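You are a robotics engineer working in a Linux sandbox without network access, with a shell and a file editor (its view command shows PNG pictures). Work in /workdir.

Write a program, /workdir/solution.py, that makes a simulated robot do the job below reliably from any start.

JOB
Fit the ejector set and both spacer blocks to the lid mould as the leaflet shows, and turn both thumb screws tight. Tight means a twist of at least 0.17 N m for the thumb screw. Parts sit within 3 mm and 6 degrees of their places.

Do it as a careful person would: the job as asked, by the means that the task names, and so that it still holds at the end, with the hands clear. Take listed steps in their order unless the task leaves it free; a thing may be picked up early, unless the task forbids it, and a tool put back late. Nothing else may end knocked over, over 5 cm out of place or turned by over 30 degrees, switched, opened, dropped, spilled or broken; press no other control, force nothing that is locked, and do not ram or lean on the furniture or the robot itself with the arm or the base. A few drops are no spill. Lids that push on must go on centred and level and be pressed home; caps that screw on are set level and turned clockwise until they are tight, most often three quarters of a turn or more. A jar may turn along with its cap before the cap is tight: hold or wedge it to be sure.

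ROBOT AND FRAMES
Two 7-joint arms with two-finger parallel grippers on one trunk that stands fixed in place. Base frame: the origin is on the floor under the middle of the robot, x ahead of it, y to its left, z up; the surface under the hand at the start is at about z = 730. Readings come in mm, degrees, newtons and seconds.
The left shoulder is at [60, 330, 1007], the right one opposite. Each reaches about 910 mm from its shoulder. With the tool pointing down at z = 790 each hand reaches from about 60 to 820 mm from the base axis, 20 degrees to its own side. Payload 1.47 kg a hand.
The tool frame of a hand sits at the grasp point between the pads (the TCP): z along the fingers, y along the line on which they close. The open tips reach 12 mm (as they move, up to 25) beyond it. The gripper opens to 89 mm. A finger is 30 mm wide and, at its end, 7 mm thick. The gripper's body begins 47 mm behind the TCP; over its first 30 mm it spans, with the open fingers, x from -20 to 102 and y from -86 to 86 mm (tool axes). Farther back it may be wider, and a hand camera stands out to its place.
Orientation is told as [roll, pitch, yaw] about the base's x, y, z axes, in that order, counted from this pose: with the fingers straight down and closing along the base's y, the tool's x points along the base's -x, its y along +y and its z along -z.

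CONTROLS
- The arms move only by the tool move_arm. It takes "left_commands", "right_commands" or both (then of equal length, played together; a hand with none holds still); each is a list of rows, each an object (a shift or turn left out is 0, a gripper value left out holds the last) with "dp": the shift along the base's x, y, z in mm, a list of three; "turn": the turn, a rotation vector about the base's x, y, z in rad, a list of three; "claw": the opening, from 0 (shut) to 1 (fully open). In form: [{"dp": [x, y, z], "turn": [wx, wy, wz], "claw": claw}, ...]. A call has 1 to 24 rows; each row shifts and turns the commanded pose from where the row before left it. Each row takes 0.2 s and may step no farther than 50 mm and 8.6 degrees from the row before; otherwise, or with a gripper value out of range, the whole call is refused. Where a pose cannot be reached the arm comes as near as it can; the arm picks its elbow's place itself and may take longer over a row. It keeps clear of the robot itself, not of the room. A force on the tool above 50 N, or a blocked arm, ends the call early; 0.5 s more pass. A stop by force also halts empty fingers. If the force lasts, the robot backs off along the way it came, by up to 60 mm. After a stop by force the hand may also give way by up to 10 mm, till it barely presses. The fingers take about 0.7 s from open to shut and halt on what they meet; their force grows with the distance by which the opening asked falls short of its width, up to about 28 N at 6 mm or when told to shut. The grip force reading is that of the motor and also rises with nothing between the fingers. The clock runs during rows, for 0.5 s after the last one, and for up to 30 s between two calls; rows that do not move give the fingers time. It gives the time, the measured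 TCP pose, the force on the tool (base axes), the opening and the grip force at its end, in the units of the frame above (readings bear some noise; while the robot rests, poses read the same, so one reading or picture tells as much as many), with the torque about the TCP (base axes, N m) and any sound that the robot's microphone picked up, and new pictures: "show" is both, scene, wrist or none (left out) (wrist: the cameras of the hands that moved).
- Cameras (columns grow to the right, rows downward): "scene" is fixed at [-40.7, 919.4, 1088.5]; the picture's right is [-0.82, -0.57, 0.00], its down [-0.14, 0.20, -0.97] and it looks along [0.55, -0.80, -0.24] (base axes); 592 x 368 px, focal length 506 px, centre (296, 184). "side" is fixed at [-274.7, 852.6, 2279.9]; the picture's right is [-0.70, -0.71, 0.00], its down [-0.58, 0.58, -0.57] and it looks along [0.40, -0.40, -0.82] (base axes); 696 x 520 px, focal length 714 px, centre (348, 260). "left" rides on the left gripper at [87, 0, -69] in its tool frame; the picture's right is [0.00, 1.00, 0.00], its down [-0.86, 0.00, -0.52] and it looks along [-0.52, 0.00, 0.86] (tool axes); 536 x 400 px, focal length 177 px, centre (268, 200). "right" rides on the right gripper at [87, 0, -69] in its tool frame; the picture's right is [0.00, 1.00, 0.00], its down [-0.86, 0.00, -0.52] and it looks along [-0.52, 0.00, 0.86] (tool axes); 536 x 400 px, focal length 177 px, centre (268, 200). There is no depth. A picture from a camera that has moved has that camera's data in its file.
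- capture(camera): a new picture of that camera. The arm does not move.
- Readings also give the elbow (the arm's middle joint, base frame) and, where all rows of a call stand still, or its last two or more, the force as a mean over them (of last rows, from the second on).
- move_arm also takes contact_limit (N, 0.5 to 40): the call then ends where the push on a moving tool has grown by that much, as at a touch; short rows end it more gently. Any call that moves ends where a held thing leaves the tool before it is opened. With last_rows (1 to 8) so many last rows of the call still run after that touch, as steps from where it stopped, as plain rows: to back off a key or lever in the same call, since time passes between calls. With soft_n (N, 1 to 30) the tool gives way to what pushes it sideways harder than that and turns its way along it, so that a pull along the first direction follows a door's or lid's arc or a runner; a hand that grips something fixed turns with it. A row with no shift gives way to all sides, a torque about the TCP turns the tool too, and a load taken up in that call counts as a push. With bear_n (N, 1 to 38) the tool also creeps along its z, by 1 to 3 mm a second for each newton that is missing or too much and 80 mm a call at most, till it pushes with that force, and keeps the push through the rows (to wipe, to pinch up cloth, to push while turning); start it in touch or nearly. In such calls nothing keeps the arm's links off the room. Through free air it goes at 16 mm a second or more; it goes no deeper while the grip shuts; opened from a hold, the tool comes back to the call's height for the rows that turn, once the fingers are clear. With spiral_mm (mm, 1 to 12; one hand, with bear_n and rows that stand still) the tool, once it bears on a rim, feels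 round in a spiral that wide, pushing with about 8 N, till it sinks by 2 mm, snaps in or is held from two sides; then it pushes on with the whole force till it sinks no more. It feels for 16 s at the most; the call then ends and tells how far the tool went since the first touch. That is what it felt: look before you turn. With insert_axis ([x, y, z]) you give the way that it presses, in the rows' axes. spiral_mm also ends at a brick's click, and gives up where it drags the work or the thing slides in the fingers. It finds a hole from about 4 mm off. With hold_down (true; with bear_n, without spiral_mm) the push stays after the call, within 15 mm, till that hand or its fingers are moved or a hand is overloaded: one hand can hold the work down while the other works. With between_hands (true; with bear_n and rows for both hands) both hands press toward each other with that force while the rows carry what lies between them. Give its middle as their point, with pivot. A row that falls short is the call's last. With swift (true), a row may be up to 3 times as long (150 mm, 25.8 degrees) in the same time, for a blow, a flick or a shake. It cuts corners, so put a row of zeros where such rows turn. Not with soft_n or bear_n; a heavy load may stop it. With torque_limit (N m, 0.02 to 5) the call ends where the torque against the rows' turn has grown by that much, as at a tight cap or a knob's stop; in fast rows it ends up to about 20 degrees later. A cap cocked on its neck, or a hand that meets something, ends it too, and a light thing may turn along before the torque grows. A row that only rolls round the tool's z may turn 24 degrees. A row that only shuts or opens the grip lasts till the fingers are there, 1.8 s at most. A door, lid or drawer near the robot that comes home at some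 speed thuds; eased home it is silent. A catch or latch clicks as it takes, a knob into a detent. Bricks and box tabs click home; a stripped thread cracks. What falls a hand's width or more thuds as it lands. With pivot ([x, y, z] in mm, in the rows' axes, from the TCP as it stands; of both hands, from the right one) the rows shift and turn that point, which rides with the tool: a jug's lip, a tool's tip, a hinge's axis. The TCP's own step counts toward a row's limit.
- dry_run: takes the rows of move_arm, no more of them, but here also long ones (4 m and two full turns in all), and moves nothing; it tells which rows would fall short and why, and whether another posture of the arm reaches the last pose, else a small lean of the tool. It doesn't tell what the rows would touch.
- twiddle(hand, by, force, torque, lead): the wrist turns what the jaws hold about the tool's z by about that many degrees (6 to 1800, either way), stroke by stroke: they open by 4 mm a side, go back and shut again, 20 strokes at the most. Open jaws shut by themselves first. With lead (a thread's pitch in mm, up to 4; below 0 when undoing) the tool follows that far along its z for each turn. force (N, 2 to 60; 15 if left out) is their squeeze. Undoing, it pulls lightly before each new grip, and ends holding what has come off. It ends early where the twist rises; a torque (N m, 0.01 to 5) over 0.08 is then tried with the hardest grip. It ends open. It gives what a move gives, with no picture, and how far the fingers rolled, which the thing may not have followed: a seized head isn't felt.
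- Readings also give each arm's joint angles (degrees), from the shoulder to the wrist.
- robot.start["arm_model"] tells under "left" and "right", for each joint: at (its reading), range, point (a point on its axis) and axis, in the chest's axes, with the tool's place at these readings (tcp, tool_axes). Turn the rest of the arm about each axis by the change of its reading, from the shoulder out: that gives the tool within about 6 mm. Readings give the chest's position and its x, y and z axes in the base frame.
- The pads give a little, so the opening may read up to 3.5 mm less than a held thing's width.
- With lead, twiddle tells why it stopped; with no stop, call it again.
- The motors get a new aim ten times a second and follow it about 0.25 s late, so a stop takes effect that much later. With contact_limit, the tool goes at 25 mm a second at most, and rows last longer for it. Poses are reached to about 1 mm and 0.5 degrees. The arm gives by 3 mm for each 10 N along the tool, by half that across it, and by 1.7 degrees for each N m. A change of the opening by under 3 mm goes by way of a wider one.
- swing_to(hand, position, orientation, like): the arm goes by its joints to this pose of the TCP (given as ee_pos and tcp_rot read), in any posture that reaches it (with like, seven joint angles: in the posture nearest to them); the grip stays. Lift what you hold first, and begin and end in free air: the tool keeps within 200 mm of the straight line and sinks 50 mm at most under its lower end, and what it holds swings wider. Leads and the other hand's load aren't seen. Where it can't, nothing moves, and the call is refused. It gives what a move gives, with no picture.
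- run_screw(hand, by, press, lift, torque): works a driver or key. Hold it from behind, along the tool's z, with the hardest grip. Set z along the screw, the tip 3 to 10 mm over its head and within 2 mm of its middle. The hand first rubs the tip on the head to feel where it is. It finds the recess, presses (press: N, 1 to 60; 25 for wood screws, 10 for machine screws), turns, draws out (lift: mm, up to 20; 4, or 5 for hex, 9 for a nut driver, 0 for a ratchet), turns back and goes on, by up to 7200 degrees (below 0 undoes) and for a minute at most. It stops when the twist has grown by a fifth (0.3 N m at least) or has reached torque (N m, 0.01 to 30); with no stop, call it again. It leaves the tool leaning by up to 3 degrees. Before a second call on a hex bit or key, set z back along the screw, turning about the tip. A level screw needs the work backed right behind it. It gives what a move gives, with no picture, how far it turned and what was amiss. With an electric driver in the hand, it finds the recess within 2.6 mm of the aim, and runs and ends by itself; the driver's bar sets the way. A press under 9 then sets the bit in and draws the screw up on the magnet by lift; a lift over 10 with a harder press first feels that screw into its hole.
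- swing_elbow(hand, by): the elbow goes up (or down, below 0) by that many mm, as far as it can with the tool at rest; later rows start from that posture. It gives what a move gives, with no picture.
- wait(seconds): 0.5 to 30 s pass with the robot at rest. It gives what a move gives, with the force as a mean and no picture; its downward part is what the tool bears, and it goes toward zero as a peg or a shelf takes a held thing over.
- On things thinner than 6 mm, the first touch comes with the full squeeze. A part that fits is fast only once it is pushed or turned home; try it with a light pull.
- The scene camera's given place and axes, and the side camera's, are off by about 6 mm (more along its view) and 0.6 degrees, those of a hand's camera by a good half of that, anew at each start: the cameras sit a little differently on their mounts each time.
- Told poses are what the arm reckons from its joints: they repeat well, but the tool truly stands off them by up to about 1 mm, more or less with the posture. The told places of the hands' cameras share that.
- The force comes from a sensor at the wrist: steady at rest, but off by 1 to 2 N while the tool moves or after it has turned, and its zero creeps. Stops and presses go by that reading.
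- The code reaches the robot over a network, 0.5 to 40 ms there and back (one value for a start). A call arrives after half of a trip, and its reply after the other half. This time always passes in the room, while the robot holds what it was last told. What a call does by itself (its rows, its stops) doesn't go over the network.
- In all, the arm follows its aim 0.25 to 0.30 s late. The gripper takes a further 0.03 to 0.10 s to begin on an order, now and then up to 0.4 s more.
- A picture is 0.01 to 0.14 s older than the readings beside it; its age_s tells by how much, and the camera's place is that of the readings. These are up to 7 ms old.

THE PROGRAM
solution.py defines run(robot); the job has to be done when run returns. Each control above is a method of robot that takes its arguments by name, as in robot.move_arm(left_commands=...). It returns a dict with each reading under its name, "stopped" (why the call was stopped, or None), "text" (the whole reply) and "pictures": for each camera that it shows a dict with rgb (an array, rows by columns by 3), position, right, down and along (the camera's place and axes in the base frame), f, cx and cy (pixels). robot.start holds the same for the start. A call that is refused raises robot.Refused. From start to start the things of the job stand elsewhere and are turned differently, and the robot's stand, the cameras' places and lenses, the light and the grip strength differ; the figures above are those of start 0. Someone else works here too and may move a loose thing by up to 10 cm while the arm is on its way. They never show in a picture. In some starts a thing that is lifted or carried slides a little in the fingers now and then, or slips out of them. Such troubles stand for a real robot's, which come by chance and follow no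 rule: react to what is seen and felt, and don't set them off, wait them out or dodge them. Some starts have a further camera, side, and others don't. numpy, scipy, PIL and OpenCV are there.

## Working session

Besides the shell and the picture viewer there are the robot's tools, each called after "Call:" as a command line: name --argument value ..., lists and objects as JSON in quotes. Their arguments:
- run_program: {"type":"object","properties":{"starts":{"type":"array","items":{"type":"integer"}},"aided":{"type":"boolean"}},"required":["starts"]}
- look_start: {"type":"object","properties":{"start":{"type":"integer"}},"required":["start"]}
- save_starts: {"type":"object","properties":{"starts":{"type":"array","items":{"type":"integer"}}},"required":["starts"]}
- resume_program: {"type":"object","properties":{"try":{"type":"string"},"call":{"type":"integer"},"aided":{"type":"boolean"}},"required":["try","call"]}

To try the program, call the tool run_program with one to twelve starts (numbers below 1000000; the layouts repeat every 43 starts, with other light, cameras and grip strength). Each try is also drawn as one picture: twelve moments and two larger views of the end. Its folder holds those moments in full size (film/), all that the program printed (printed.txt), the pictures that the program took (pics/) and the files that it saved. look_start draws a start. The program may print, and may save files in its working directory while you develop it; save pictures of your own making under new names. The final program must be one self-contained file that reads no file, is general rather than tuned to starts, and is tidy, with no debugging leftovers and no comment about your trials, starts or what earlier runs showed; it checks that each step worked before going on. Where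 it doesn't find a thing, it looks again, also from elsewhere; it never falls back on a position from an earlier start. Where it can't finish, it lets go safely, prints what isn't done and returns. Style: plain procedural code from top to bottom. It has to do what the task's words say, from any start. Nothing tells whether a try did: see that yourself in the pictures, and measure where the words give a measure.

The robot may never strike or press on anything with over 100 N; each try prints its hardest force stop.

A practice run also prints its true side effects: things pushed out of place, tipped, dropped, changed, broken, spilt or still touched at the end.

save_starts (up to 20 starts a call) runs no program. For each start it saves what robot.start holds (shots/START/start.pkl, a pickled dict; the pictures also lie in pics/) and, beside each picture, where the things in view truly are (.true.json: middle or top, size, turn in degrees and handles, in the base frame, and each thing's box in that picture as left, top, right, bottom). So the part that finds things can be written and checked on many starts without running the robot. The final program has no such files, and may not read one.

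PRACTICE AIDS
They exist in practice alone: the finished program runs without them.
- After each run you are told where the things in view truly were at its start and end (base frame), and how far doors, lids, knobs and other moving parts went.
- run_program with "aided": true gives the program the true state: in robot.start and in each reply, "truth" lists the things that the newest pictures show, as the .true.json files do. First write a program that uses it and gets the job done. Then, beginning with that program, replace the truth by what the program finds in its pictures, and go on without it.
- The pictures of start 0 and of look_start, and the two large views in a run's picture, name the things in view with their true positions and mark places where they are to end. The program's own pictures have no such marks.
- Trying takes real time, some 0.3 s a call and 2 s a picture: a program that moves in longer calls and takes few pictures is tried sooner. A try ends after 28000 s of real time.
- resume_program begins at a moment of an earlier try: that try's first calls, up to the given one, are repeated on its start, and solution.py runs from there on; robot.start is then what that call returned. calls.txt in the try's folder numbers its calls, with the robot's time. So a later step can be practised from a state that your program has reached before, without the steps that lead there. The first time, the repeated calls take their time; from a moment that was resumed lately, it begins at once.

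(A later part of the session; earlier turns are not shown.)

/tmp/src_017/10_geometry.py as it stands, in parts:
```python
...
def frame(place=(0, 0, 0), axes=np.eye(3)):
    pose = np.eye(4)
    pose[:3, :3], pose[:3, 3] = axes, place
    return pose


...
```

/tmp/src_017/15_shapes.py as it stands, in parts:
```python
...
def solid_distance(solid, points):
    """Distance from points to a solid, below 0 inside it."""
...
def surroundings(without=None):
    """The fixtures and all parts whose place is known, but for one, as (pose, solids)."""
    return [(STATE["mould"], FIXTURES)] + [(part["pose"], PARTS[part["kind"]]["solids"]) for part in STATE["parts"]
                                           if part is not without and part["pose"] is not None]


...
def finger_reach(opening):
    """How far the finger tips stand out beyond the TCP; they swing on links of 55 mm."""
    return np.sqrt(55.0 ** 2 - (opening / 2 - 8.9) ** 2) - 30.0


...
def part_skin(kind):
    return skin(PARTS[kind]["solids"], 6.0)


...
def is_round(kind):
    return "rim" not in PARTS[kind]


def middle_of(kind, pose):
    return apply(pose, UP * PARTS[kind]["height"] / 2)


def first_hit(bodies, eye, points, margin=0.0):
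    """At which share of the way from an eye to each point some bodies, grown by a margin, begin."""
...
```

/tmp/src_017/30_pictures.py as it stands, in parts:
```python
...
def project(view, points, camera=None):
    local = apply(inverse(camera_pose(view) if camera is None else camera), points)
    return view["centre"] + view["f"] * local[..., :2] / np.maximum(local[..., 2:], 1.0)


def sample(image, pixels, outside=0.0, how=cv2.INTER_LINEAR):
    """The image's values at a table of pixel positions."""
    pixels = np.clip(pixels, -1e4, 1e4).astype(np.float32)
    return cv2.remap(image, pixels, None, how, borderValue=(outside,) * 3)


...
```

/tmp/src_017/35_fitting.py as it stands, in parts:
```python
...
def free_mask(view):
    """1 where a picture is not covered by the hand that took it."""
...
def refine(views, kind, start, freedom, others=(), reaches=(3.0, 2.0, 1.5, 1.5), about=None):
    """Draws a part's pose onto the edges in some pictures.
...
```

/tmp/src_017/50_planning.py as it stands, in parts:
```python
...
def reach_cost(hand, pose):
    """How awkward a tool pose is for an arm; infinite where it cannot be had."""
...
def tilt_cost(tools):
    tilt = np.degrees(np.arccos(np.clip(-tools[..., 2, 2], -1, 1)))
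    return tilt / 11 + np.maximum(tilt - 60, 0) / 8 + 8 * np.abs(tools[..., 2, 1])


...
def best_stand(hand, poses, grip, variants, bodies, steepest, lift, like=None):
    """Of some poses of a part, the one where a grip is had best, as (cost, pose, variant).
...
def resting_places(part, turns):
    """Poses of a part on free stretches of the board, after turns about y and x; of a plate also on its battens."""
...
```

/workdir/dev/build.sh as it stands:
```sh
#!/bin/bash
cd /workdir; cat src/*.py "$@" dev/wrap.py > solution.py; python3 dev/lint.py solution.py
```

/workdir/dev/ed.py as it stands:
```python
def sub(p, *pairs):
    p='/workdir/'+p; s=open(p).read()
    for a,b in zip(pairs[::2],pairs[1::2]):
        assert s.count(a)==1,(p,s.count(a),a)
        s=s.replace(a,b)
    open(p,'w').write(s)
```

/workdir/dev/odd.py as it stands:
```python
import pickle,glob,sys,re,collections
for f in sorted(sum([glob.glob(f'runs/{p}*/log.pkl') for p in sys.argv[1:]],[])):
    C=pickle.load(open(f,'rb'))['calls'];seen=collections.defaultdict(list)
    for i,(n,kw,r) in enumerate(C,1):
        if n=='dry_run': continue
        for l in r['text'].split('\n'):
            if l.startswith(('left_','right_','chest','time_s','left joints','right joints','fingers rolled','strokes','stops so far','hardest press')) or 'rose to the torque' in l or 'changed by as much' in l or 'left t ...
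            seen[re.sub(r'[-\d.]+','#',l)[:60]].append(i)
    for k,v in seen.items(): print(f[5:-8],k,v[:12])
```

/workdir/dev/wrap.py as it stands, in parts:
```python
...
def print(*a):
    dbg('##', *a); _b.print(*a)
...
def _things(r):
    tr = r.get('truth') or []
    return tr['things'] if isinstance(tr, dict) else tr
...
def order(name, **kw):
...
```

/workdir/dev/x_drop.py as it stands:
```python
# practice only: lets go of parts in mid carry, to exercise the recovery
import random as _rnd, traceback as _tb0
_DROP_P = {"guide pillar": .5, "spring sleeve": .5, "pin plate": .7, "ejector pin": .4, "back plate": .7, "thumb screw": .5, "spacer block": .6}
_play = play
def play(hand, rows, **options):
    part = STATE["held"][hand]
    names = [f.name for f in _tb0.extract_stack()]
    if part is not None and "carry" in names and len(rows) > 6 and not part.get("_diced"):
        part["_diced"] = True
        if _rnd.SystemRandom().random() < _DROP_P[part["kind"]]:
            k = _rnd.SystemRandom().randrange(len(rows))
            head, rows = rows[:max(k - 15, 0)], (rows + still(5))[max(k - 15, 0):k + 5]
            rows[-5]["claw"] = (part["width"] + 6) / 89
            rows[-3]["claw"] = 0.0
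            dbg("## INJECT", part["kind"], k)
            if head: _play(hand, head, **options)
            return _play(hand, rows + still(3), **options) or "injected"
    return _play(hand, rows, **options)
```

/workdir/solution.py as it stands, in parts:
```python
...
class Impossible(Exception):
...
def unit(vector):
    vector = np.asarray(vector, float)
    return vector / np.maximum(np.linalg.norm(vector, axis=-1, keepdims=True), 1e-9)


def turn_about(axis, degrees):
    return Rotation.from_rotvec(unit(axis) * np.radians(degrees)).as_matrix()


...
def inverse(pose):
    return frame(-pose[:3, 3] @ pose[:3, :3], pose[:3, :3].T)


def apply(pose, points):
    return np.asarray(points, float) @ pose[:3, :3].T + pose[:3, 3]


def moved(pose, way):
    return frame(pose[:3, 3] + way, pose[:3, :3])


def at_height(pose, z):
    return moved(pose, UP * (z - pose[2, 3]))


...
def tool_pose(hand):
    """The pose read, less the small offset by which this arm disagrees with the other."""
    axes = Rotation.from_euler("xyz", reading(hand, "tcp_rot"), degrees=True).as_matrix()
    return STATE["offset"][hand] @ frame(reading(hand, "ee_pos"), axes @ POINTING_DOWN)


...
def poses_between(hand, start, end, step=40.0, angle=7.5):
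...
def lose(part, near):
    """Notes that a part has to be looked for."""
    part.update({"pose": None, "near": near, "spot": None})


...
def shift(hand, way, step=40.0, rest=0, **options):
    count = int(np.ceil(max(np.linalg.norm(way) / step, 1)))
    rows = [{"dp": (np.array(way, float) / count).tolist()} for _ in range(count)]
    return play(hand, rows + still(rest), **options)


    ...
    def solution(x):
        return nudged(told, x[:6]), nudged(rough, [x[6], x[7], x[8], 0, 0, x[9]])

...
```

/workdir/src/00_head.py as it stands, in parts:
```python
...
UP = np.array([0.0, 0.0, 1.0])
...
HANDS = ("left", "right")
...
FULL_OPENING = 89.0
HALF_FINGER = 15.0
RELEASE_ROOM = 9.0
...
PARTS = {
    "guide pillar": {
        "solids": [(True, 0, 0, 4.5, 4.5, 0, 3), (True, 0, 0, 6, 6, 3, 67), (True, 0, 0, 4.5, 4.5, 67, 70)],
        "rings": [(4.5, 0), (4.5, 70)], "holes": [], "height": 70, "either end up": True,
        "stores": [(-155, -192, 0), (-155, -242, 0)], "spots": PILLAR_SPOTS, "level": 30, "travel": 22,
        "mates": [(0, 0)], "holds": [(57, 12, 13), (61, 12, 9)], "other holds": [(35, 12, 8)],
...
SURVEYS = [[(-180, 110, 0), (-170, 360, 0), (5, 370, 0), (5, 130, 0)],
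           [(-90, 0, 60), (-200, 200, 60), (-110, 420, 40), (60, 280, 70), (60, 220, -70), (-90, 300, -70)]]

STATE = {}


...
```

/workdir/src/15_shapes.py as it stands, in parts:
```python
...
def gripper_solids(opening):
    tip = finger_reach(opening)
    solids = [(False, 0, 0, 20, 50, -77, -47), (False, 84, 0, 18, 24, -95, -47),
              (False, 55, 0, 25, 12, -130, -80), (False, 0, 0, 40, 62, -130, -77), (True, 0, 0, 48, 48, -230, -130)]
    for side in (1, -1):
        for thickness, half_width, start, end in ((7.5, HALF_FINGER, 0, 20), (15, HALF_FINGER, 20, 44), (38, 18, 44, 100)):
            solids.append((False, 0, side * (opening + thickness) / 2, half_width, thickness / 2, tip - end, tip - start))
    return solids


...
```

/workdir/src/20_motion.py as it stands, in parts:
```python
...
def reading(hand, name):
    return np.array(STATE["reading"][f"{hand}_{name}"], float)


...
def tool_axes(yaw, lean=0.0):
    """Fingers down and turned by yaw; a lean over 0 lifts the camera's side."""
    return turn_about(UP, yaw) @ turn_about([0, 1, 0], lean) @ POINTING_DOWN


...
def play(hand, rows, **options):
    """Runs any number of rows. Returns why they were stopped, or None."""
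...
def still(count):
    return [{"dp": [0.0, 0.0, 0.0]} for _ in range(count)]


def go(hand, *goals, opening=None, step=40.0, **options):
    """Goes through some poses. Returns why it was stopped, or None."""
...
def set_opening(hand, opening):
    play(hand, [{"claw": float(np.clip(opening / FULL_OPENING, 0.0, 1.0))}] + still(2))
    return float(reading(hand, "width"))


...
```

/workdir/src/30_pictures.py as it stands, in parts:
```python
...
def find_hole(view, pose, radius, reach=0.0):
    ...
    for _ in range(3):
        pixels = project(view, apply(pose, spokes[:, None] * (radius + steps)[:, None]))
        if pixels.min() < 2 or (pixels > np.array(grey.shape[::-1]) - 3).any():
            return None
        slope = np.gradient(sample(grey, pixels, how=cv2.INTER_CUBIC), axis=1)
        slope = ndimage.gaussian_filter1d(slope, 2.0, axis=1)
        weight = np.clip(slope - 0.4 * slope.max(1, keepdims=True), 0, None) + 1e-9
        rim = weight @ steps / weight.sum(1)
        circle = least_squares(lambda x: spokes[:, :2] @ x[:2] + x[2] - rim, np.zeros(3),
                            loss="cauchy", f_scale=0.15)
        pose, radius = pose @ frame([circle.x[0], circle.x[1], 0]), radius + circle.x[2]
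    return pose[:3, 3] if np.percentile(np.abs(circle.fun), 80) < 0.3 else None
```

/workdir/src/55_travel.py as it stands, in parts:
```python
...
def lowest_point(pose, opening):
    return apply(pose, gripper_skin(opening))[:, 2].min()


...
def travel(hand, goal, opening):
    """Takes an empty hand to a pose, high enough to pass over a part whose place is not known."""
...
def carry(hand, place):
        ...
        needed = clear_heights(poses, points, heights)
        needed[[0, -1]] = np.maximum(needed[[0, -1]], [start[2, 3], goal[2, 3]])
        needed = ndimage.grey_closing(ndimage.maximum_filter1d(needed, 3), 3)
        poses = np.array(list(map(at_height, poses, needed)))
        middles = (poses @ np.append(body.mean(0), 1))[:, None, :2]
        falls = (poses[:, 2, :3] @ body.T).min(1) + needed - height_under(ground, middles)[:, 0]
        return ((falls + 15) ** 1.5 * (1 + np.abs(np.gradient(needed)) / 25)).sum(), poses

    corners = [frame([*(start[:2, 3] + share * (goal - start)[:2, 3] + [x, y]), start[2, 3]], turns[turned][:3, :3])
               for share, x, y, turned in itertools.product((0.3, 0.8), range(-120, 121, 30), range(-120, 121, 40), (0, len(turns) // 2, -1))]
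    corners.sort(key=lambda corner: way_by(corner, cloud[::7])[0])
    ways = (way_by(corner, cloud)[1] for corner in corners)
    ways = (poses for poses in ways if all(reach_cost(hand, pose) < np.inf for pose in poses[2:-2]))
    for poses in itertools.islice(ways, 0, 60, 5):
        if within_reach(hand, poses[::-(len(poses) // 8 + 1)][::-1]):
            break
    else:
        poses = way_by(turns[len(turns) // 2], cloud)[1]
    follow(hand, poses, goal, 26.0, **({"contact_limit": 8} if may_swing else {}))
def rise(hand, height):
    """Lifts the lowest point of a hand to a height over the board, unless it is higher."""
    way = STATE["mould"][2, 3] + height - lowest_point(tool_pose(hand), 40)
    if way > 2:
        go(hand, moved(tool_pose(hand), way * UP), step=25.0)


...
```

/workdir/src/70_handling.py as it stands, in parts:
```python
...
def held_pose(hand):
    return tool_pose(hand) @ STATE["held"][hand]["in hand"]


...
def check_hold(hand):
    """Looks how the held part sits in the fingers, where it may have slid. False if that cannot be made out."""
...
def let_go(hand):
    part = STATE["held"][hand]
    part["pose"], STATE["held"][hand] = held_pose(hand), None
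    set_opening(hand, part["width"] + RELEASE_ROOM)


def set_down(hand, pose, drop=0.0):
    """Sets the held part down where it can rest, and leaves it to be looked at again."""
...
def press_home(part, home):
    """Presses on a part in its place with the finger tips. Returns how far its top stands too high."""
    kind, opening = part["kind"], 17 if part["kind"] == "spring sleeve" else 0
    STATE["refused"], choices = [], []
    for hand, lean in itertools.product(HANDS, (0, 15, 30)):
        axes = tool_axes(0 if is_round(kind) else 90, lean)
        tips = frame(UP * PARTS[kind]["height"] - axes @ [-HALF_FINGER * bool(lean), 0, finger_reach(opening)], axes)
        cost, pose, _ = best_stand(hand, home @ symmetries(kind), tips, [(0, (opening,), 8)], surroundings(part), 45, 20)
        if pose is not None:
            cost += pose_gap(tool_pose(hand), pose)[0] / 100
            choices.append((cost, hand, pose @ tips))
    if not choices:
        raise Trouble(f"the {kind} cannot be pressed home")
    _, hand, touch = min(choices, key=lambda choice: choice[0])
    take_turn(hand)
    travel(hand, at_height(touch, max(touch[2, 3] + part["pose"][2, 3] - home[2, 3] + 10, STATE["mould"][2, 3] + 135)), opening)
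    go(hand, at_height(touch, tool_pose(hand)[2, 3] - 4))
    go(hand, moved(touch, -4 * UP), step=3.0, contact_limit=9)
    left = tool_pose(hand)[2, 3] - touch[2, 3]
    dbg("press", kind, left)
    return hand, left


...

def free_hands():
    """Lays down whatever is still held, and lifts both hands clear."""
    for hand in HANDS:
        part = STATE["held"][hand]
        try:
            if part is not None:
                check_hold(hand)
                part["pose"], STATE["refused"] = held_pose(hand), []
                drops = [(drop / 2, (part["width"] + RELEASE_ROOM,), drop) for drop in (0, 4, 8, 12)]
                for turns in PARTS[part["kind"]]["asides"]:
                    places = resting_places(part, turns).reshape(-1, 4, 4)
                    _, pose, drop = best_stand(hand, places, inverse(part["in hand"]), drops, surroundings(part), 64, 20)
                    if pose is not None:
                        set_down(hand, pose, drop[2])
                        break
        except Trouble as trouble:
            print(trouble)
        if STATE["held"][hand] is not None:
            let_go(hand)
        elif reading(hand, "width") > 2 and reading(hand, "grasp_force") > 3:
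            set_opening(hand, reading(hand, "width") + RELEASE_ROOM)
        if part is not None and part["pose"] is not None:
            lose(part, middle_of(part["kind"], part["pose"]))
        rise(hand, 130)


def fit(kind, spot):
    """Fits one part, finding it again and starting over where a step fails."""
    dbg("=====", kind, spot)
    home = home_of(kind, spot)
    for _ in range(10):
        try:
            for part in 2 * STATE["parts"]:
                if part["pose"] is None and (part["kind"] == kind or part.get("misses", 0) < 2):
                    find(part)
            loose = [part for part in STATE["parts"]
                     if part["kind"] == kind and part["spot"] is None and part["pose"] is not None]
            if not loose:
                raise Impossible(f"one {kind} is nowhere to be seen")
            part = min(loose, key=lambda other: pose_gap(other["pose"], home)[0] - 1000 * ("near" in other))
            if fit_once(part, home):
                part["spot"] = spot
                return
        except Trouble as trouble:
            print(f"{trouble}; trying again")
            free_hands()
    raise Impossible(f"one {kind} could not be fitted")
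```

```bash
cd /workdir; python3 dev/odd.py 018; python3 dev/sum.py 018 63 82 59 | cut -c1-200; grep -n "tighten" runs/018_start82/log.txt runs/018_start45/log.txt | cut -c1-420; grep "after ejector" runs/018_start63/log.txt
```

```text
--- runs/018_start63
 cal 0.14 cal 0.11 [S0 0.65/0/1.0 0.56/1/1.0] [s1 0.76/0/1.0 0.39/9/1.0] [S2 0.61/1/1.0 0.45/302/0.1] [s3 0.69/0/1.0 0.37/8/0.9] [S4 0.69/0/1.0 0.58/0/1.0] [s5 0.75/0/1.0 0.50/4/0.9] [S6 0.59/0/1.0 0.
111 guipil: P3.53r c0.76 h[0.78] e1 pu-0.27 c0.72
135 guipil: P0.0r c0.67 h[0.85] e1 pu-0.03 c0.76
158 sprsle: P3.05l c0.78 h[0.7] e1 pu0.28 c0.65 c0.66
185 sprsle: P1.79r c0.84 h[0.74] e1 pu0.16 c0.79 c0.64
208 pinpla: P5.34l c0.69 h[0.73] e1 pu0.35 c0.65 c0.48 c0.8
234 ejepin: P2.84r c0.8 h[0.83] e1 pu-0.83 pr0.52
   seated [0.05999999865889549]
266 ejepin: P4.12l c0.77 h[0.86] e1 pu-2.28 pr-1.06
   seated [0.05999999865889549]
295 ejepin: P5.34l c0.73 h[0.67] e1 pu-1.7 pr-0.46
   seated [0.05000000074505806]
324 ejepin: P1.17l c0.81 h[0.72] e1 pu-1.67 pr0.49
   seated [0.05000000074505806]
351 bacpla: P4.95r c0.77 h[0.85] e1 pu-1.87 pr0.42 c0.79
382 thuscr: P2.21r c0.77 h[0.75] e1 pu0.24 TW TW pr0.27 c0.74 c0.73
410 thuscr: P0.13r c0.75 h[0.71] e1 pu0.47 TW TW pr0.52 c0.79 c0.77
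441 spablo: P6.49r c0.79 h[0.83]/slide2.5 e1 pu0.51 c0.84
463 spablo: P2.17l c0.77 h[0.79] e1 pu-0.24 c0.76
   real 1552.6 cpu 98.5
--- runs/018_start82
 cal 0.11 cal 0.11 [S0 0.68/2/1.0 0.56/1/1.0] [s1 0.71/2/1.0 0.51/9/0.9] [S2 0.56/1/1.0 0.40/151/0.1] [s3 0.71/1/1.0 0.66/1/1.0] [S4 0.70/1/1.0 0.59/1/1.0] [s5 0.75/1/1.0 0.60/2/1.0] [S6 0.59/1/1.0 0.
111 guipil: P0.56r c0.8 h[0.72] e1 pu-0.13 c0.79
136 guipil: P0.0r c0.76 h[0.78] e1 pu-0.37 c0.73
158 sprsle: P6.13l c0.81 h[0.75] e1 pu-0.3 c0.68 c0.51
186 sprsle: P2.19r c0.84 h[0.66] e1 pu0.08 c0.71 c0.45
211 pinpla: P2.52l c0.74 h[0.78] e1 pu0.49 c0.72 c0.52 c0.82
236 ejepin: P1.5r c0.72 h[0.73] e1 pu-1.62 pr0.04
   seated [0.05999999865889549]
266 ejepin: P1.11l c0.65 h[0.82] e1 pu-3.08 pr0.91
   seated [0.029999999329447746]
295 ejepin: P1.71l c0.66 h[0.79] e1 pu-2.5 pr1.21
   seated [0.03999999910593033]
325 ejepin: P1.1l c0.72 h[0.76] e1 pu-1.66 pr1.11
   seated [0.029999999329447746]
354 bacpla: P4.8r c0.77 h[0.81] e1 pu-1.19 pr0.34 c0.77
384 thuscr: P0.49r c0.66 h[0.63] e1 pu0.5 TW TW pr0.14 c0.71 c0.74
414 thuscr: P0.02r c0.71 h[0.67] e1 pu0.55 TW TW pr0.24 c0.75 c0.76
443 spablo: P1.52r c0.8 h[0.75] e1 pu-0.2 c0.83
466 spablo: P2.12l c0.79 h[0.69] e1 pu0.01 c0.77
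   real 1566.21 cpu 101.86
--- runs/018_start59
 cal 0.07 cal 0.08 [S0 0.64/0/1.0 0.63/0/1.0] [s1 0.73/0/1.0 0.48/5/1.0] [S2 0.63/0/1.0 0.44/266/0.1] [s3 0.66/0/1.0 0.43/8/0.9] [S4 0.75/0/1.0 0.66/0/1.0] [s5 0.74/0/1.0 0.62/3/0.9] [S6 0.66/0/1.0 0.
110 guipil: P1.44r c0.82 h[0.76] e2 pu-0.17 c0.76
134 guipil: P0.18r c0.8 h[0.61] e1 pu0.9 c0.76
157 sprsle: P14.45r c0.86 h[0.83] e1 pu-0.09 c0.76 c0.45
180 sprsle: P2.55r c0.78 h[0.67] e1 pu0.07 c0.75 c0.65
203 pinpla: P2.02l c0.78 h[0.8] e1 pu0.08 c0.74 c0.49 c0.85
227 ejepin: P1.03l c0.71 h[0.82] e1 pu-1.8 pr-0.09
   seated [0.029999999329447746]
255 ejepin: P0.38l c0.76 h[0.88] e1 pu-1.57 pr-0.19
   seated [0.03999999910593033]
284 ejepin: P1.05l c0.83 h[0.86] e1 pu-2.22 pr0.01
   seated [0.07000000029802322]
311 ejepin: P0.38l c0.82 h[0.86] e1 pu-1.62 pr-0.19
   seated [0.03999999910593033]
340 bacpla: P4.7r c0.76 h[0.84] e1 pu-1.95 pr0.02 c0.74
371 thuscr: P1.12r c0.76
   381 ## the thumb screw left the fingers; trying again
      [S8 0.64/0/1.0 0.48/7/0.9] [s9 0.60/0/1.0 0.47/3/1.0] P1.12r c0.76 h[0.74] e1 pu0.66 TW TW pr-0.08 c0.76 c0.69
432 thuscr: P0.45r c0.72 h[0.74] e1 pu0.41 TW TW pr-0.18 c0.8 c0.74
462 spablo: P5.76r c0.81 h[0.83] e1 pu-0.37 c0.82
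487 spablo: P1.56l c0.85 h[0.83] e1 pu0.06 c0.75
   real 1602.21 cpu 129.08
runs/018_start82/log.txt:579:405 748s fit/fit_once/tighten r [496.7, -56.7, 871.8] [0.2, 0.2, 64.4] F [0.2, 0.0, 0.5] M [0.0, 0.04, -0.01] w 36.5 0.1 fingers rolled: 1000.0 strokes: 7
runs/018_start82/log.txt:580:406 812s fit/fit_once/tighten r [497.6, -57.9, 869.6] [-0.2, -1.1, -144.3] F [0.0, -0.1, 0.4] M [0.05, 0.0, 0.0] w 36.5 0.1 fingers rolled: 733.0 strokes: 7 stopped: the twist at the wrist rose to the torque asked for
runs/018_start82/log.txt:621:434 906s fit/fit_once/tighten r [497.2, -132.0, 865.0] [0.1, 0.0, 54.9] F [0.1, 0.0, 0.3] M [0.01, 0.05, 0.0] w 36.7 0.1 fingers rolled: 1010.0 strokes: 7
runs/018_start82/log.txt:622:435 961s fit/fit_once/tighten r [497.1, -132.7, 864.4] [-0.2, -0.3, -171.0] F [0.1, 0.1, -0.4] M [-0.03, 0.0, 0.0] w 35.9 0.0 fingers rolled: 629.0 strokes: 6 stopped: the twist at the wrist rose to the torque asked for
runs/018_start45/log.txt:576:401 752s fit/fit_once/tighten r [447.7, 42.9, 866.2] [0.3, -0.5, 74.1] F [1.7, -0.9, -1.5] M [0.12, 0.32, -0.03] w 37.1 0.0 fingers rolled: 1020.0 strokes: 7
runs/018_start45/log.txt:577:402 807s fit/fit_once/tighten r [447.3, 42.4, 864.6] [-0.4, 0.1, -151.6] F [-0.2, -0.2, 0.1] M [-0.03, -0.01, 0.03] w 36.5 0.0 fingers rolled: 627.0 strokes: 6 stopped: the twist at the wrist rose to the torque asked for
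runs/018_start45/log.txt:620:432 906s fit/fit_once/tighten r [447.9, -32.8, 865.5] [0.3, 0.1, 59.4] F [2.2, -0.9, -1.7] M [0.18, 0.38, -0.05] w 37.8 0.2 fingers rolled: 1020.0 strokes: 7
runs/018_start45/log.txt:621:433 961s fit/fit_once/tighten r [448.4, -33.5, 864.1] [-0.5, -0.9, -166.5] F [-0.1, 0.1, 0.1] M [0.03, -0.04, 0.0] w 37.1 0.0 fingers rolled: 618.0 strokes: 6 stopped: the twist at the wrist rose to the torque asked for
   view 55 after ejector pin ([674.0, -93.0, 788.0], -90.0, 1)
   view 58 after ejector pin ([674.0, 3.0, 788.0], -90.0, 0)
   view 61 after ejector pin ([622.0, -93.0, 788.0], -77.0, 0)
   view 64 after ejector pin ([622.0, 3.0, 788.0], -91.0, 0)
```

```bash
cd /workdir && cat > dev/x_torque.py <<'E'
def run(robot):
    STATE.clear()
    STATE.update({"robot": robot, "reading": robot.start, "mould": frame((498,-95,742)), "mount": {},
                  "parts": [], "blocked": [], "step": (None, None), "random": np.random.default_rng(0),
                  "offset": dict.fromkeys(HANDS, frame()), "held": dict.fromkeys(HANDS)})
    h="right"
    def yaws():
        r=order("capture",camera="scene"); return [(t['centre'][1],t['yaw']) for t in _things(r) if t['name']=='thumb screw']
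    for y in (-57,-133):
        go(h,frame([497,y,930],tool_axes(180)),opening=38)
        go(h,frame([497,y,867],tool_axes(180)),step=5.0,contact_limit=5)
        m0=reading(h,"moment")[2]
        print('screw',y,'w',set_opening(h,0),yaws())
        for i in range(14):
            play(h,[{"turn":[0,0,-np.radians(0.6)]}]+still(2))
            m=reading(h,"moment")[2]-m0
            print('  tool yaw',reading(h,"tcp_rot")[2],'Mz',round(m,3),yaws() if abs(m)>.12 else '')
            if abs(m)>0.21: break
        set_opening(h,38)
        go(h,frame([497,y,930],tool_axes(180)))
E
dev/build.sh dev/x_torque.py; tail -3 runs/018_start82/calls.txt | cut -c1-150
```

```text
493 1061.9 s move_arm
494 1062.8 s move_arm
495 1066.3 s move_arm
```

Call:
resume_program --try "018_start82" --call 495 --aided true

```text
start 82: the program ran to its end; ended at 1093 s after 28 calls; force stops 0; side effects: none; picture: runs/019_start82/film.png
truly, at the start (base frame, mm): pin plate middle [548.0, 175.0, 756.0], turned -90.0 degrees; back plate middle [548.0, -365.0, 756.0], turned -90.0 degrees; guide pillar middle [343.0, -287.0, 777.0], turned -90.0 degrees; spring sleeve middle [324.0, -245.0, 752.0], turned 83.0 degrees; spacer block middle [435.0, 317.0, 766.0], turned -10.0 degrees; guide pillar middle [343.0, -337.0, 777.0], turned -90.0 degrees; spring sleeve middle [594.0, 50.0, 752.0], turned -82.0 degrees; spacer block middle [458.0, -386.0, 766.0], turned 107.0 degrees; ejector pin middle [343.0, 244.0, 778.0], turned -90.0 degrees; ejector pin middle [343.0, 198.0, 778.0], turned -90.0 degrees; ejector pin middle [343.0, 152.0, 778.0], turned -90.0 degrees; ejector pin middle [343.0, 106.0, 778.0], turned -90.0 degrees; thumb screw middle [343.0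, -389.0, 768.0], turned -90.0 degrees; thumb screw middle [343.0, -443.0, 768.0], turned -90.0 degrees; lid mould middle [498.0, -95.0, 774.0], turned -90.0 degrees; mould kit board middle [458.0, -95.0, 748.0], turned -90.0 degrees
truly, at the end (base frame, mm): pin plate middle [498.0, -96.0, 819.0], turned -91.0 degrees; back plate middle [498.0, -96.0, 829.0], turned -91.0 degrees; guide pillar middle [499.0, -17.0, 807.0], turned -86.0 degrees; spring sleeve middle [497.0, -173.0, 804.0], turned 85.0 degrees; spacer block middle [436.0, -94.0, 818.0], turned -90.0 degrees; guide pillar middle [497.0, -173.0, 807.0], turned -88.0 degrees; spring sleeve middle [498.0, -17.0, 804.0], turned -89.0 degrees; spacer block middle [560.0, -95.0, 818.0], turned 90.0 degrees; ejector pin middle [473.0, -47.0, 788.0], turned -86.0 degrees; ejector pin middle [471.0, -143.0, 788.0], turned -94.0 degrees; ejector pin middle [525.0, -47.0, 788.0], turned -91.0 degrees; ejector pin middle [524.0, -143.0, 788.0], turned -94.0 degrees; thumb screw middle [498.0, -58.0, 838.0], turned -41.0 degrees; thumb screw middle [497.0, -134.0, 838.0], turned 54.0 degrees; lid mould middle [498.0, -95.0, 774.0], turned -90.0 degrees; mould kit board middle [458.0, -95.0, 748.0], turned -90.0 degrees
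screw -57 w 24.8 [(-58.0, -38.0), (-134.0, 56.0)]
  tool yaw 179.6 Mz 0.16 [(-58.0, -38.0), (-134.0, 56.0)]
  tool yaw 178.8 Mz 0.15 [(-58.0, -39.0), (-134.0, 56.0)]
  tool yaw 178.6 Mz 0.15 [(-58.0, -39.0), (-134.0, 55.0)]
  tool yaw 177.9 Mz 0.17 [(-58.0, -40.0), (-134.0, 55.0)]
  tool yaw 177.2 Mz 0.21 [(-58.0, -40.0), (-134.0, 55.0)]
  tool yaw 176.5 Mz 0.25 [(-58.0, -41.0), (-134.0, 55.0)]
screw -133 w 24.8 [(-58.0, -41.0), (-134.0, 55.0)]
  tool yaw 179.9 Mz 0.17 [(-58.0, -41.0), (-134.0, 55.0)]
  tool yaw 179.2 Mz 0.24 [(-58.0, -41.0), (-134.0, 54.0)]
```

```bash
cd /workdir && cat > dev/final.sh <<'E'
#!/bin/bash
cd /workdir; cat src/*.py | grep -v -E '^\s*dbg\(|# dbg$' > solution.py; python3 dev/lint.py solution.py; grep -n -i -E 'dbg|mark\(|note_search|"tag"|truth' solution.py
E
chmod +x dev/final.sh; dev/final.sh; wc solution.py; grep -v -E '^\s*dbg\(|# dbg$' src/*.py | awk -F: '{l=substr($0,length($1)+2); if (length(l)>120) print $1": "l}'; python3 -c "import pyflakes" ; python3 -c "import pycodestyle"
```

```text
 1890 11625 92462 solution.py
src/15_shapes.py:                 inside = solid_distance(solid, apply(inverse(pose), points[window]) * [1, 1, 0] + UP * (solid[6] - 1.5)) < -1
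src/15_shapes.py:         for thickness, half_width, start, end in ((7.5, HALF_FINGER, 0, 20), (15, HALF_FINGER, 20, 44), (38, 18, 44, 100)):
src/15_shapes.py:             solids.append((False, 0, side * (opening + thickness) / 2, half_width, thickness / 2, tip - end, tip - start))
src/35_fitting.py:         return np.concatenate([x] + [0.6 * clear * np.sign(gap) * np.sqrt(np.log1p((gap / 0.6) ** 2)) for gap, clear in gaps])
src/35_fitting.py:     offsets = sorted(((a, b) for a in steps for b in steps if np.hypot(a, b) <= reach + 1e-6), key=lambda o: np.hypot(*o))
src/37_search.py:     return np.array([[0, y, (low + high) / 2] for y in ((0.7 * half_x, -0.7 * half_x) if is_round(kind) else (-86, -55, 0, 55, 86))])
src/37_search.py:     """For guesses of x, y and turns about y, x and z: a part's axes, and how high each of its points holds its middle."""
src/37_search.py:     for count, step, blur in ((400, 7, 4), (200, 7, 4), (120, 5, 2), (60, 4, 2), (40, 3, 2), (30, 2, 1), (20, 1.5, 1), (12, 1, 1)):
src/37_search.py:         guesses += random.normal(0, 1, guesses.shape) * size[:, None] * (level + tilts * (random.random(guesses.shape) < 0.3))
src/37_search.py:         pose = refine(views, kind, poses[i], np.array([3, 3, 2, 3, 3, 3] if likely[i] < 1 else [3, 3, 0.4, 0.3, 0.3, 3]), others)
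src/50_planning.py:                 ways += [(cost + 4 + (12 - depth) / 3 + out / 3, frame(place - out * unit(axes[:, 2] * [1, 0, 0]), axes), shape["height"])
src/50_planning.py:     return any(hand == other and np.linalg.norm(tool[:3, 3] - pose[:3, 3]) < 25 and np.abs(tool - pose)[:3, :3].max() < 0.15
src/50_planning.py:         openings = [(extra, (width + room, width), 0) for extra, room in ((0, 24), (0.7, 14), (2, 8)) if width + room < 89]
src/50_planning.py:         drops = [((drop - heights[0]) / (6 if for_fitting else 2), (width + RELEASE_ROOM, width), drop) for drop in heights]
src/50_planning.py:             pose = frame(spot, turn_about(UP, yaw) @ rest @ turn_about(UP, roll)) @ frame(-UP * PARTS[kind]["height"] / 2)
src/50_planning.py:             tool = frame(point - axes @ [13 * random.integers(-1, 2), 5.5 * random.integers(-1, 2), finger_reach(0) - 0.5], axes)
src/50_planning.py:                 choices += [(max(reach_cost(hand, moved(tool, step)) for step in path) + beside / 5 + tilt_cost(tool), hand, tool)
src/55_travel.py:         poses = [start] + poses_between(hand, start, corner, 18.0, 7.0) + poses_between(hand, corner, at_height(goal, start[2, 3]), 18.0, 7.0)
src/55_travel.py:                for share, x, y, turned in itertools.product((0.3, 0.8), range(-120, 121, 30), range(-120, 121, 40), (0, len(turns) // 2, -1))]
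src/60_finding.py:     return np.linalg.norm(points - eye, axis=1).max() < 330 and sample(free_mask(view), project(view, points)[None]).all() \
src/60_finding.py:         STATE["parts"] += [{"kind": kind, "pose": STATE["mould"] @ frame(store), "spot": None} for store in shape["stores"]]
src/70_handling.py:     shift(hand, UP * (apply(pose, part_skin(part["kind"]))[:, 2].max() + 15 - lowest_point(tool_pose(hand), 40)), step=12.0)
src/70_handling.py:         cost, pose, _ = best_stand(hand, home @ symmetries(kind), tips, [(0, (opening,), 8)], surroundings(part), 45, 20)
src/70_handling.py:     travel(hand, at_height(touch, max(touch[2, 3] + part["pose"][2, 3] - home[2, 3] + 10, STATE["mould"][2, 3] + 135)), opening)
src/70_handling.py:                     _, pose, drop = best_stand(hand, places, inverse(part["in hand"]), drops, surroundings(part), 64, 20)Traceback (most recent call last):
  File "<string>", line 1, in <module>
    import pyflakes
ModuleNotFoundError: No module named 'pyflakes'
Traceback (most recent call last):
  File "<string>", line 1, in <module>
    import pycodestyle
ModuleNotFoundError: No module named 'pycodestyle'
```

```bash
cd /workdir; ls -la src dev/final.sh; diff -rq src /tmp/src_017; ls runs | tail -3
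```

```text
-rwxr-xr-x 1 agent agent  181 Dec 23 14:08 dev/final.sh

src:
total 124
drwxr-xr-x 2 agent agent  4096 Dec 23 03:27 .
drwxr-xr-x 9 agent agent  4096 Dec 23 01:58 ..
-rw-r--r-- 1 agent agent  7284 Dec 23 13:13 00_head.py
-rw-r--r-- 1 agent agent  1438 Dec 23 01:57 10_geometry.py
-rw-r--r-- 1 agent agent 10391 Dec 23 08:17 15_shapes.py
-rw-r--r-- 1 agent agent  5542 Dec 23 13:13 20_motion.py
-rw-r--r-- 1 agent agent  3138 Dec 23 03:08 30_pictures.py
-rw-r--r-- 1 agent agent  6112 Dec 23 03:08 35_fitting.py
-rw-r--r-- 1 agent agent 11962 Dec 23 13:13 37_search.py
-rw-r--r-- 1 agent agent  4137 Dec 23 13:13 40_calibrate.py
-rw-r--r-- 1 agent agent 11976 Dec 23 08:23 50_planning.py
-rw-r--r-- 1 agent agent  5814 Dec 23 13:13 55_travel.py
-rw-r--r-- 1 agent agent  8510 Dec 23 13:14 60_finding.py
-rw-r--r-- 1 agent agent 15755 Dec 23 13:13 70_handling.py
-rw-r--r-- 1 agent agent  2083 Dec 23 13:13 90_run.py
Files src/00_head.py and /tmp/src_017/00_head.py differ
Files src/20_motion.py and /tmp/src_017/20_motion.py differ
Files src/37_search.py and /tmp/src_017/37_search.py differ
Files src/40_calibrate.py and /tmp/src_017/40_calibrate.py differ
Files src/55_travel.py and /tmp/src_017/55_travel.py differ
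Files src/60_finding.py and /tmp/src_017/60_finding.py differ
Files src/70_handling.py and /tmp/src_017/70_handling.py differ
Files src/90_run.py and /tmp/src_017/90_run.py differ
018_start82
018_start84
019_start82
```

```bash
cd /workdir && cp -r src /tmp/src_018 && cat > /tmp/e4.py <<'E'
exec(open('/workdir/dev/ed.py').read())
sub('src/15_shapes.py',
'''                inside = solid_distance(solid, apply(inverse(pose), points[window]) * [1, 1, 0] + UP * (solid[6] - 1.5)) < -1
''','''                under_top = apply(inverse(pose), points[window]) * [1, 1, 0] + UP * (solid[6] - 1.5)
                inside = solid_distance(solid, under_top) < -1
''',
'''    for side in (1, -1):
        for thickness, half_width, start, end in ((7.5, HALF_FINGER, 0, 20), (15, HALF_FINGER, 20, 44), (38, 18, 44, 100)):
            solids.append((False, 0, side * (opening + thickness) / 2, half_width, thickness / 2, tip - end, tip - start))
''','''    finger = ((7.5, HALF_FINGER, 0, 20), (15, HALF_FINGER, 20, 44), (38, 18, 44, 100))
    for side, (thickness, half_width, start, end) in itertools.product((1, -1), finger):
        solids.append((False, 0, side * (opening + thickness) / 2, half_width, thickness / 2, tip - end, tip - start))
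''')
sub('src/30_pictures.py','''np.zeros(3),
                            loss="cauchy", f_scale=0.15)''','''np.zeros(3), loss="cauchy", f_scale=0.15)''')
sub('src/35_fitting.py',
'''        return np.concatenate([x] + [0.6 * clear * np.sign(gap) * np.sqrt(np.log1p((gap / 0.6) ** 2)) for gap, clear in gaps])
''','''        softened = [0.6 * clear * np.sign(gap) * np.sqrt(np.log1p((gap / 0.6) ** 2)) for gap, clear in gaps]
        return np.concatenate([x] + softened)
''',
'''    offsets = sorted(((a, b) for a in steps for b in steps if np.hypot(a, b) <= reach + 1e-6), key=lambda o: np.hypot(*o))
''','''    offsets = [(a, b) for a in steps for b in steps if np.hypot(a, b) <= reach + 1e-6]
    offsets.sort(key=lambda offset: np.hypot(*offset))
''')
sub('src/37_search.py',
'''    return np.array([[0, y, (low + high) / 2] for y in ((0.7 * half_x, -0.7 * half_x) if is_round(kind) else (-86, -55, 0, 55, 86))])
''','''    places = (0.7 * half_x, -0.7 * half_x) if is_round(kind) else (-86, -55, 0, 55, 86)
    return np.array([[0, y, (low + high) / 2] for y in places])
''',
'''"""For guesses of x, y and turns about y, x and z: a part's axes, and how high each of its points holds its middle."""''',
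'''"""For guesses of x, y and turns about y, x and z: a part's axes, and how high each point holds its middle."""''',
'''    for count, step, blur in ((400, 7, 4), (200, 7, 4), (120, 5, 2), (60, 4, 2), (40, 3, 2), (30, 2, 1), (20, 1.5, 1), (12, 1, 1)):
''','''    for count, step, blur in SEARCH_ROUNDS:
''',
'''        guesses += random.normal(0, 1, guesses.shape) * size[:, None] * (level + tilts * (random.random(guesses.shape) < 0.3))
''','''        changes = random.normal(0, 1, guesses.shape) * size[:, None]
        guesses += changes * (level + tilts * (random.random(guesses.shape) < 0.3))
''',
'''        pose = refine(views, kind, poses[i], np.array([3, 3, 2, 3, 3, 3] if likely[i] < 1 else [3, 3, 0.4, 0.3, 0.3, 3]), others)
''','''        freedom = np.array([3, 3, 2, 3, 3, 3] if likely[i] < 1 else [3, 3, 0.4, 0.3, 0.3, 3])
        pose = refine(views, kind, poses[i], freedom, others)
''')
sub('src/00_head.py','''(-90, 300, -70)]]
''','''(-90, 300, -70)]]
# For each round of a search: how many guesses are kept, how far they are varied, how much the edges are blurred.
SEARCH_ROUNDS = [(400, 7, 4), (200, 7, 4), (120, 5, 2), (60, 4, 2), (40, 3, 2), (30, 2, 1), (20, 1.5, 1), (12, 1, 1)]
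''')
sub('src/50_planning.py',
'''                ways += [(cost + 4 + (12 - depth) / 3 + out / 3, frame(place - out * unit(axes[:, 2] * [1, 0, 0]), axes), shape["height"])
''','''                inward = unit(axes[:, 2] * [1, 0, 0])
                ways += [(cost + 4 + (12 - depth + out) / 3, frame(place - out * inward, axes), shape["height"])
''',
'''    return any(hand == other and np.linalg.norm(tool[:3, 3] - pose[:3, 3]) < 25 and np.abs(tool - pose)[:3, :3].max() < 0.15
               for other, pose in STATE["refused"] + STATE["blocked"])
''','''    """Whether a tool pose is like one that has turned out to be out of reach or blocked."""
    return any(np.linalg.norm(tool[:3, 3] - pose[:3, 3]) < 25 and np.abs(tool - pose)[:3, :3].max() < 0.15
               for other, pose in STATE["refused"] + STATE["blocked"] if other == hand)
''',
'''        openings = [(extra, (width + room, width), 0) for extra, room in ((0, 24), (0.7, 14), (2, 8)) if width + room < 89]
''','''        openings = [(extra, (width + room, width), 0) for extra, room in ((0, 24), (0.7, 14), (2, 8))
                    if width + room < FULL_OPENING]
''',
'''(width + RELEASE_ROOM, width), drop) for drop in heights]
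''','''(width + RELEASE_ROOM, width), drop)
                 for drop in heights]
''',
'''            pose = frame(spot, turn_about(UP, yaw) @ rest @ turn_about(UP, roll)) @ frame(-UP * PARTS[kind]["height"] / 2)
''','''            axes = turn_about(UP, yaw) @ rest @ turn_about(UP, roll)
            pose = frame(spot, axes) @ frame(-UP * PARTS[kind]["height"] / 2)
''',
'''            tool = frame(point - axes @ [13 * random.integers(-1, 2), 5.5 * random.integers(-1, 2), finger_reach(0) - 0.5], axes)
''','''            touch = [13 * random.integers(-1, 2), 5.5 * random.integers(-1, 2), finger_reach(0) - 0.5]
            tool = frame(point - axes @ touch, axes)
''',
'''                choices += [(max(reach_cost(hand, moved(tool, step)) for step in path) + beside / 5 + tilt_cost(tool), hand, tool)
''','''                cost = beside / 5 + tilt_cost(tool)
                choices += [(cost + max(reach_cost(hand, moved(tool, step)) for step in path), hand, tool)
''')
sub('src/55_travel.py',
'''        poses = [start] + poses_between(hand, start, corner, 18.0, 7.0) + poses_between(hand, corner, at_height(goal, start[2, 3]), 18.0, 7.0)
''','''        poses = [start] + poses_between(hand, start, corner, 18.0, 7.0)
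        poses += poses_between(hand, corner, at_height(goal, start[2, 3]), 18.0, 7.0)
''',
'''    corners = [frame([*(start[:2, 3] + share * (goal - start)[:2, 3] + [x, y]), start[2, 3]], turns[turned][:3, :3])
               for share, x, y, turned in itertools.product((0.3, 0.8), range(-120, 121, 30), range(-120, 121, 40), (0, len(turns) // 2, -1))]
''','''    detours = itertools.product((0.3, 0.8), range(-120, 121, 30), range(-120, 121, 40), (0, len(turns) // 2, -1))
    corners = [frame([*(start[:2, 3] + share * (goal - start)[:2, 3] + [x, y]), start[2, 3]], turns[turned][:3, :3])
               for share, x, y, turned in detours]
''')
sub('src/60_finding.py',
'''    return np.linalg.norm(points - eye, axis=1).max() < 330 and sample(free_mask(view), project(view, points)[None]).all() \\
        and (first_hit(surroundings(part), eye, points, 5.0) > 1).all()
''','''    return (np.linalg.norm(points - eye, axis=1).max() < 330
            and sample(free_mask(view), project(view, points)[None]).all()
            and (first_hit(surroundings(part), eye, points, 5.0) > 1).all())
''',
'''"spot": None} for store in shape["stores"]]
''','''"spot": None}
                           for store in shape["stores"]]
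''')
sub('src/70_handling.py',
'''    shift(hand, UP * (apply(pose, part_skin(part["kind"]))[:, 2].max() + 15 - lowest_point(tool_pose(hand), 40)), step=12.0)
''','''    top = apply(pose, part_skin(part["kind"]))[:, 2].max()
    shift(hand, UP * (top + 15 - lowest_point(tool_pose(hand), 40)), step=12.0)
''',
'''    STATE["refused"], choices = [], []
''','''    STATE["refused"], choices, others = [], [], surroundings(part)
''',
'''[(0, (opening,), 8)], surroundings(part), 45, 20)''','''[(0, (opening,), 8)], others, 45, 20)''',
'''    travel(hand, at_height(touch, max(touch[2, 3] + part["pose"][2, 3] - home[2, 3] + 10, STATE["mould"][2, 3] + 135)), opening)
''','''    height = max(touch[2, 3] + part["pose"][2, 3] - home[2, 3] + 10, STATE["mould"][2, 3] + 135)
    travel(hand, at_height(touch, height), opening)
''')
s=open('/workdir/src/70_handling.py').read()
a=s.index('def free_hands():');b=s.index('def fit(kind, spot):')
s=s[:a]+'''def lay_down(hand):
    """Sets the held part down on a free stretch of the board, if there is one where this grip fits."""
    part = STATE["held"][hand]
    check_hold(hand)
    part["pose"], STATE["refused"] = held_pose(hand), []
    drops = [(drop / 2, (part["width"] + RELEASE_ROOM,), drop) for drop in (0, 4, 8, 12)]
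    for turns in PARTS[part["kind"]]["asides"]:
        places = resting_places(part, turns).reshape(-1, 4, 4)
        _, pose, drop = best_stand(hand, places, inverse(part["in hand"]), drops, surroundings(part), 64, 20)
        if pose is not None:
            set_down(hand, pose, drop[2])
            return


def free_hands():
    """Lays down whatever is still held, and lifts both hands clear."""
    for hand in HANDS:
        part = STATE["held"][hand]
        if part is not None:
            try:
                lay_down(hand)
            except Trouble as trouble:
                print(trouble)
        if STATE["held"][hand] is not None:
            let_go(hand)
        elif reading(hand, "width") > 2 and reading(hand, "grasp_force") > 3:
            set_opening(hand, reading(hand, "width") + RELEASE_ROOM)
        if part is not None and part["pose"] is not None:
            lose(part, middle_of(part["kind"], part["pose"]))
        rise(hand, 130)


'''+s[b:]
open('/workdir/src/70_handling.py','w').write(s)
E
python3 /tmp/e4.py && dev/final.sh; awk 'length>120' solution.py; dev/build.sh dev/x_drop.py; grep -c INJECT solution.py
```

```text
1
```

```bash
cd /workdir && dev/build.sh dev/x_drop.py; grep -c "INJECT\|call cap" solution.py
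```

```text
2
```

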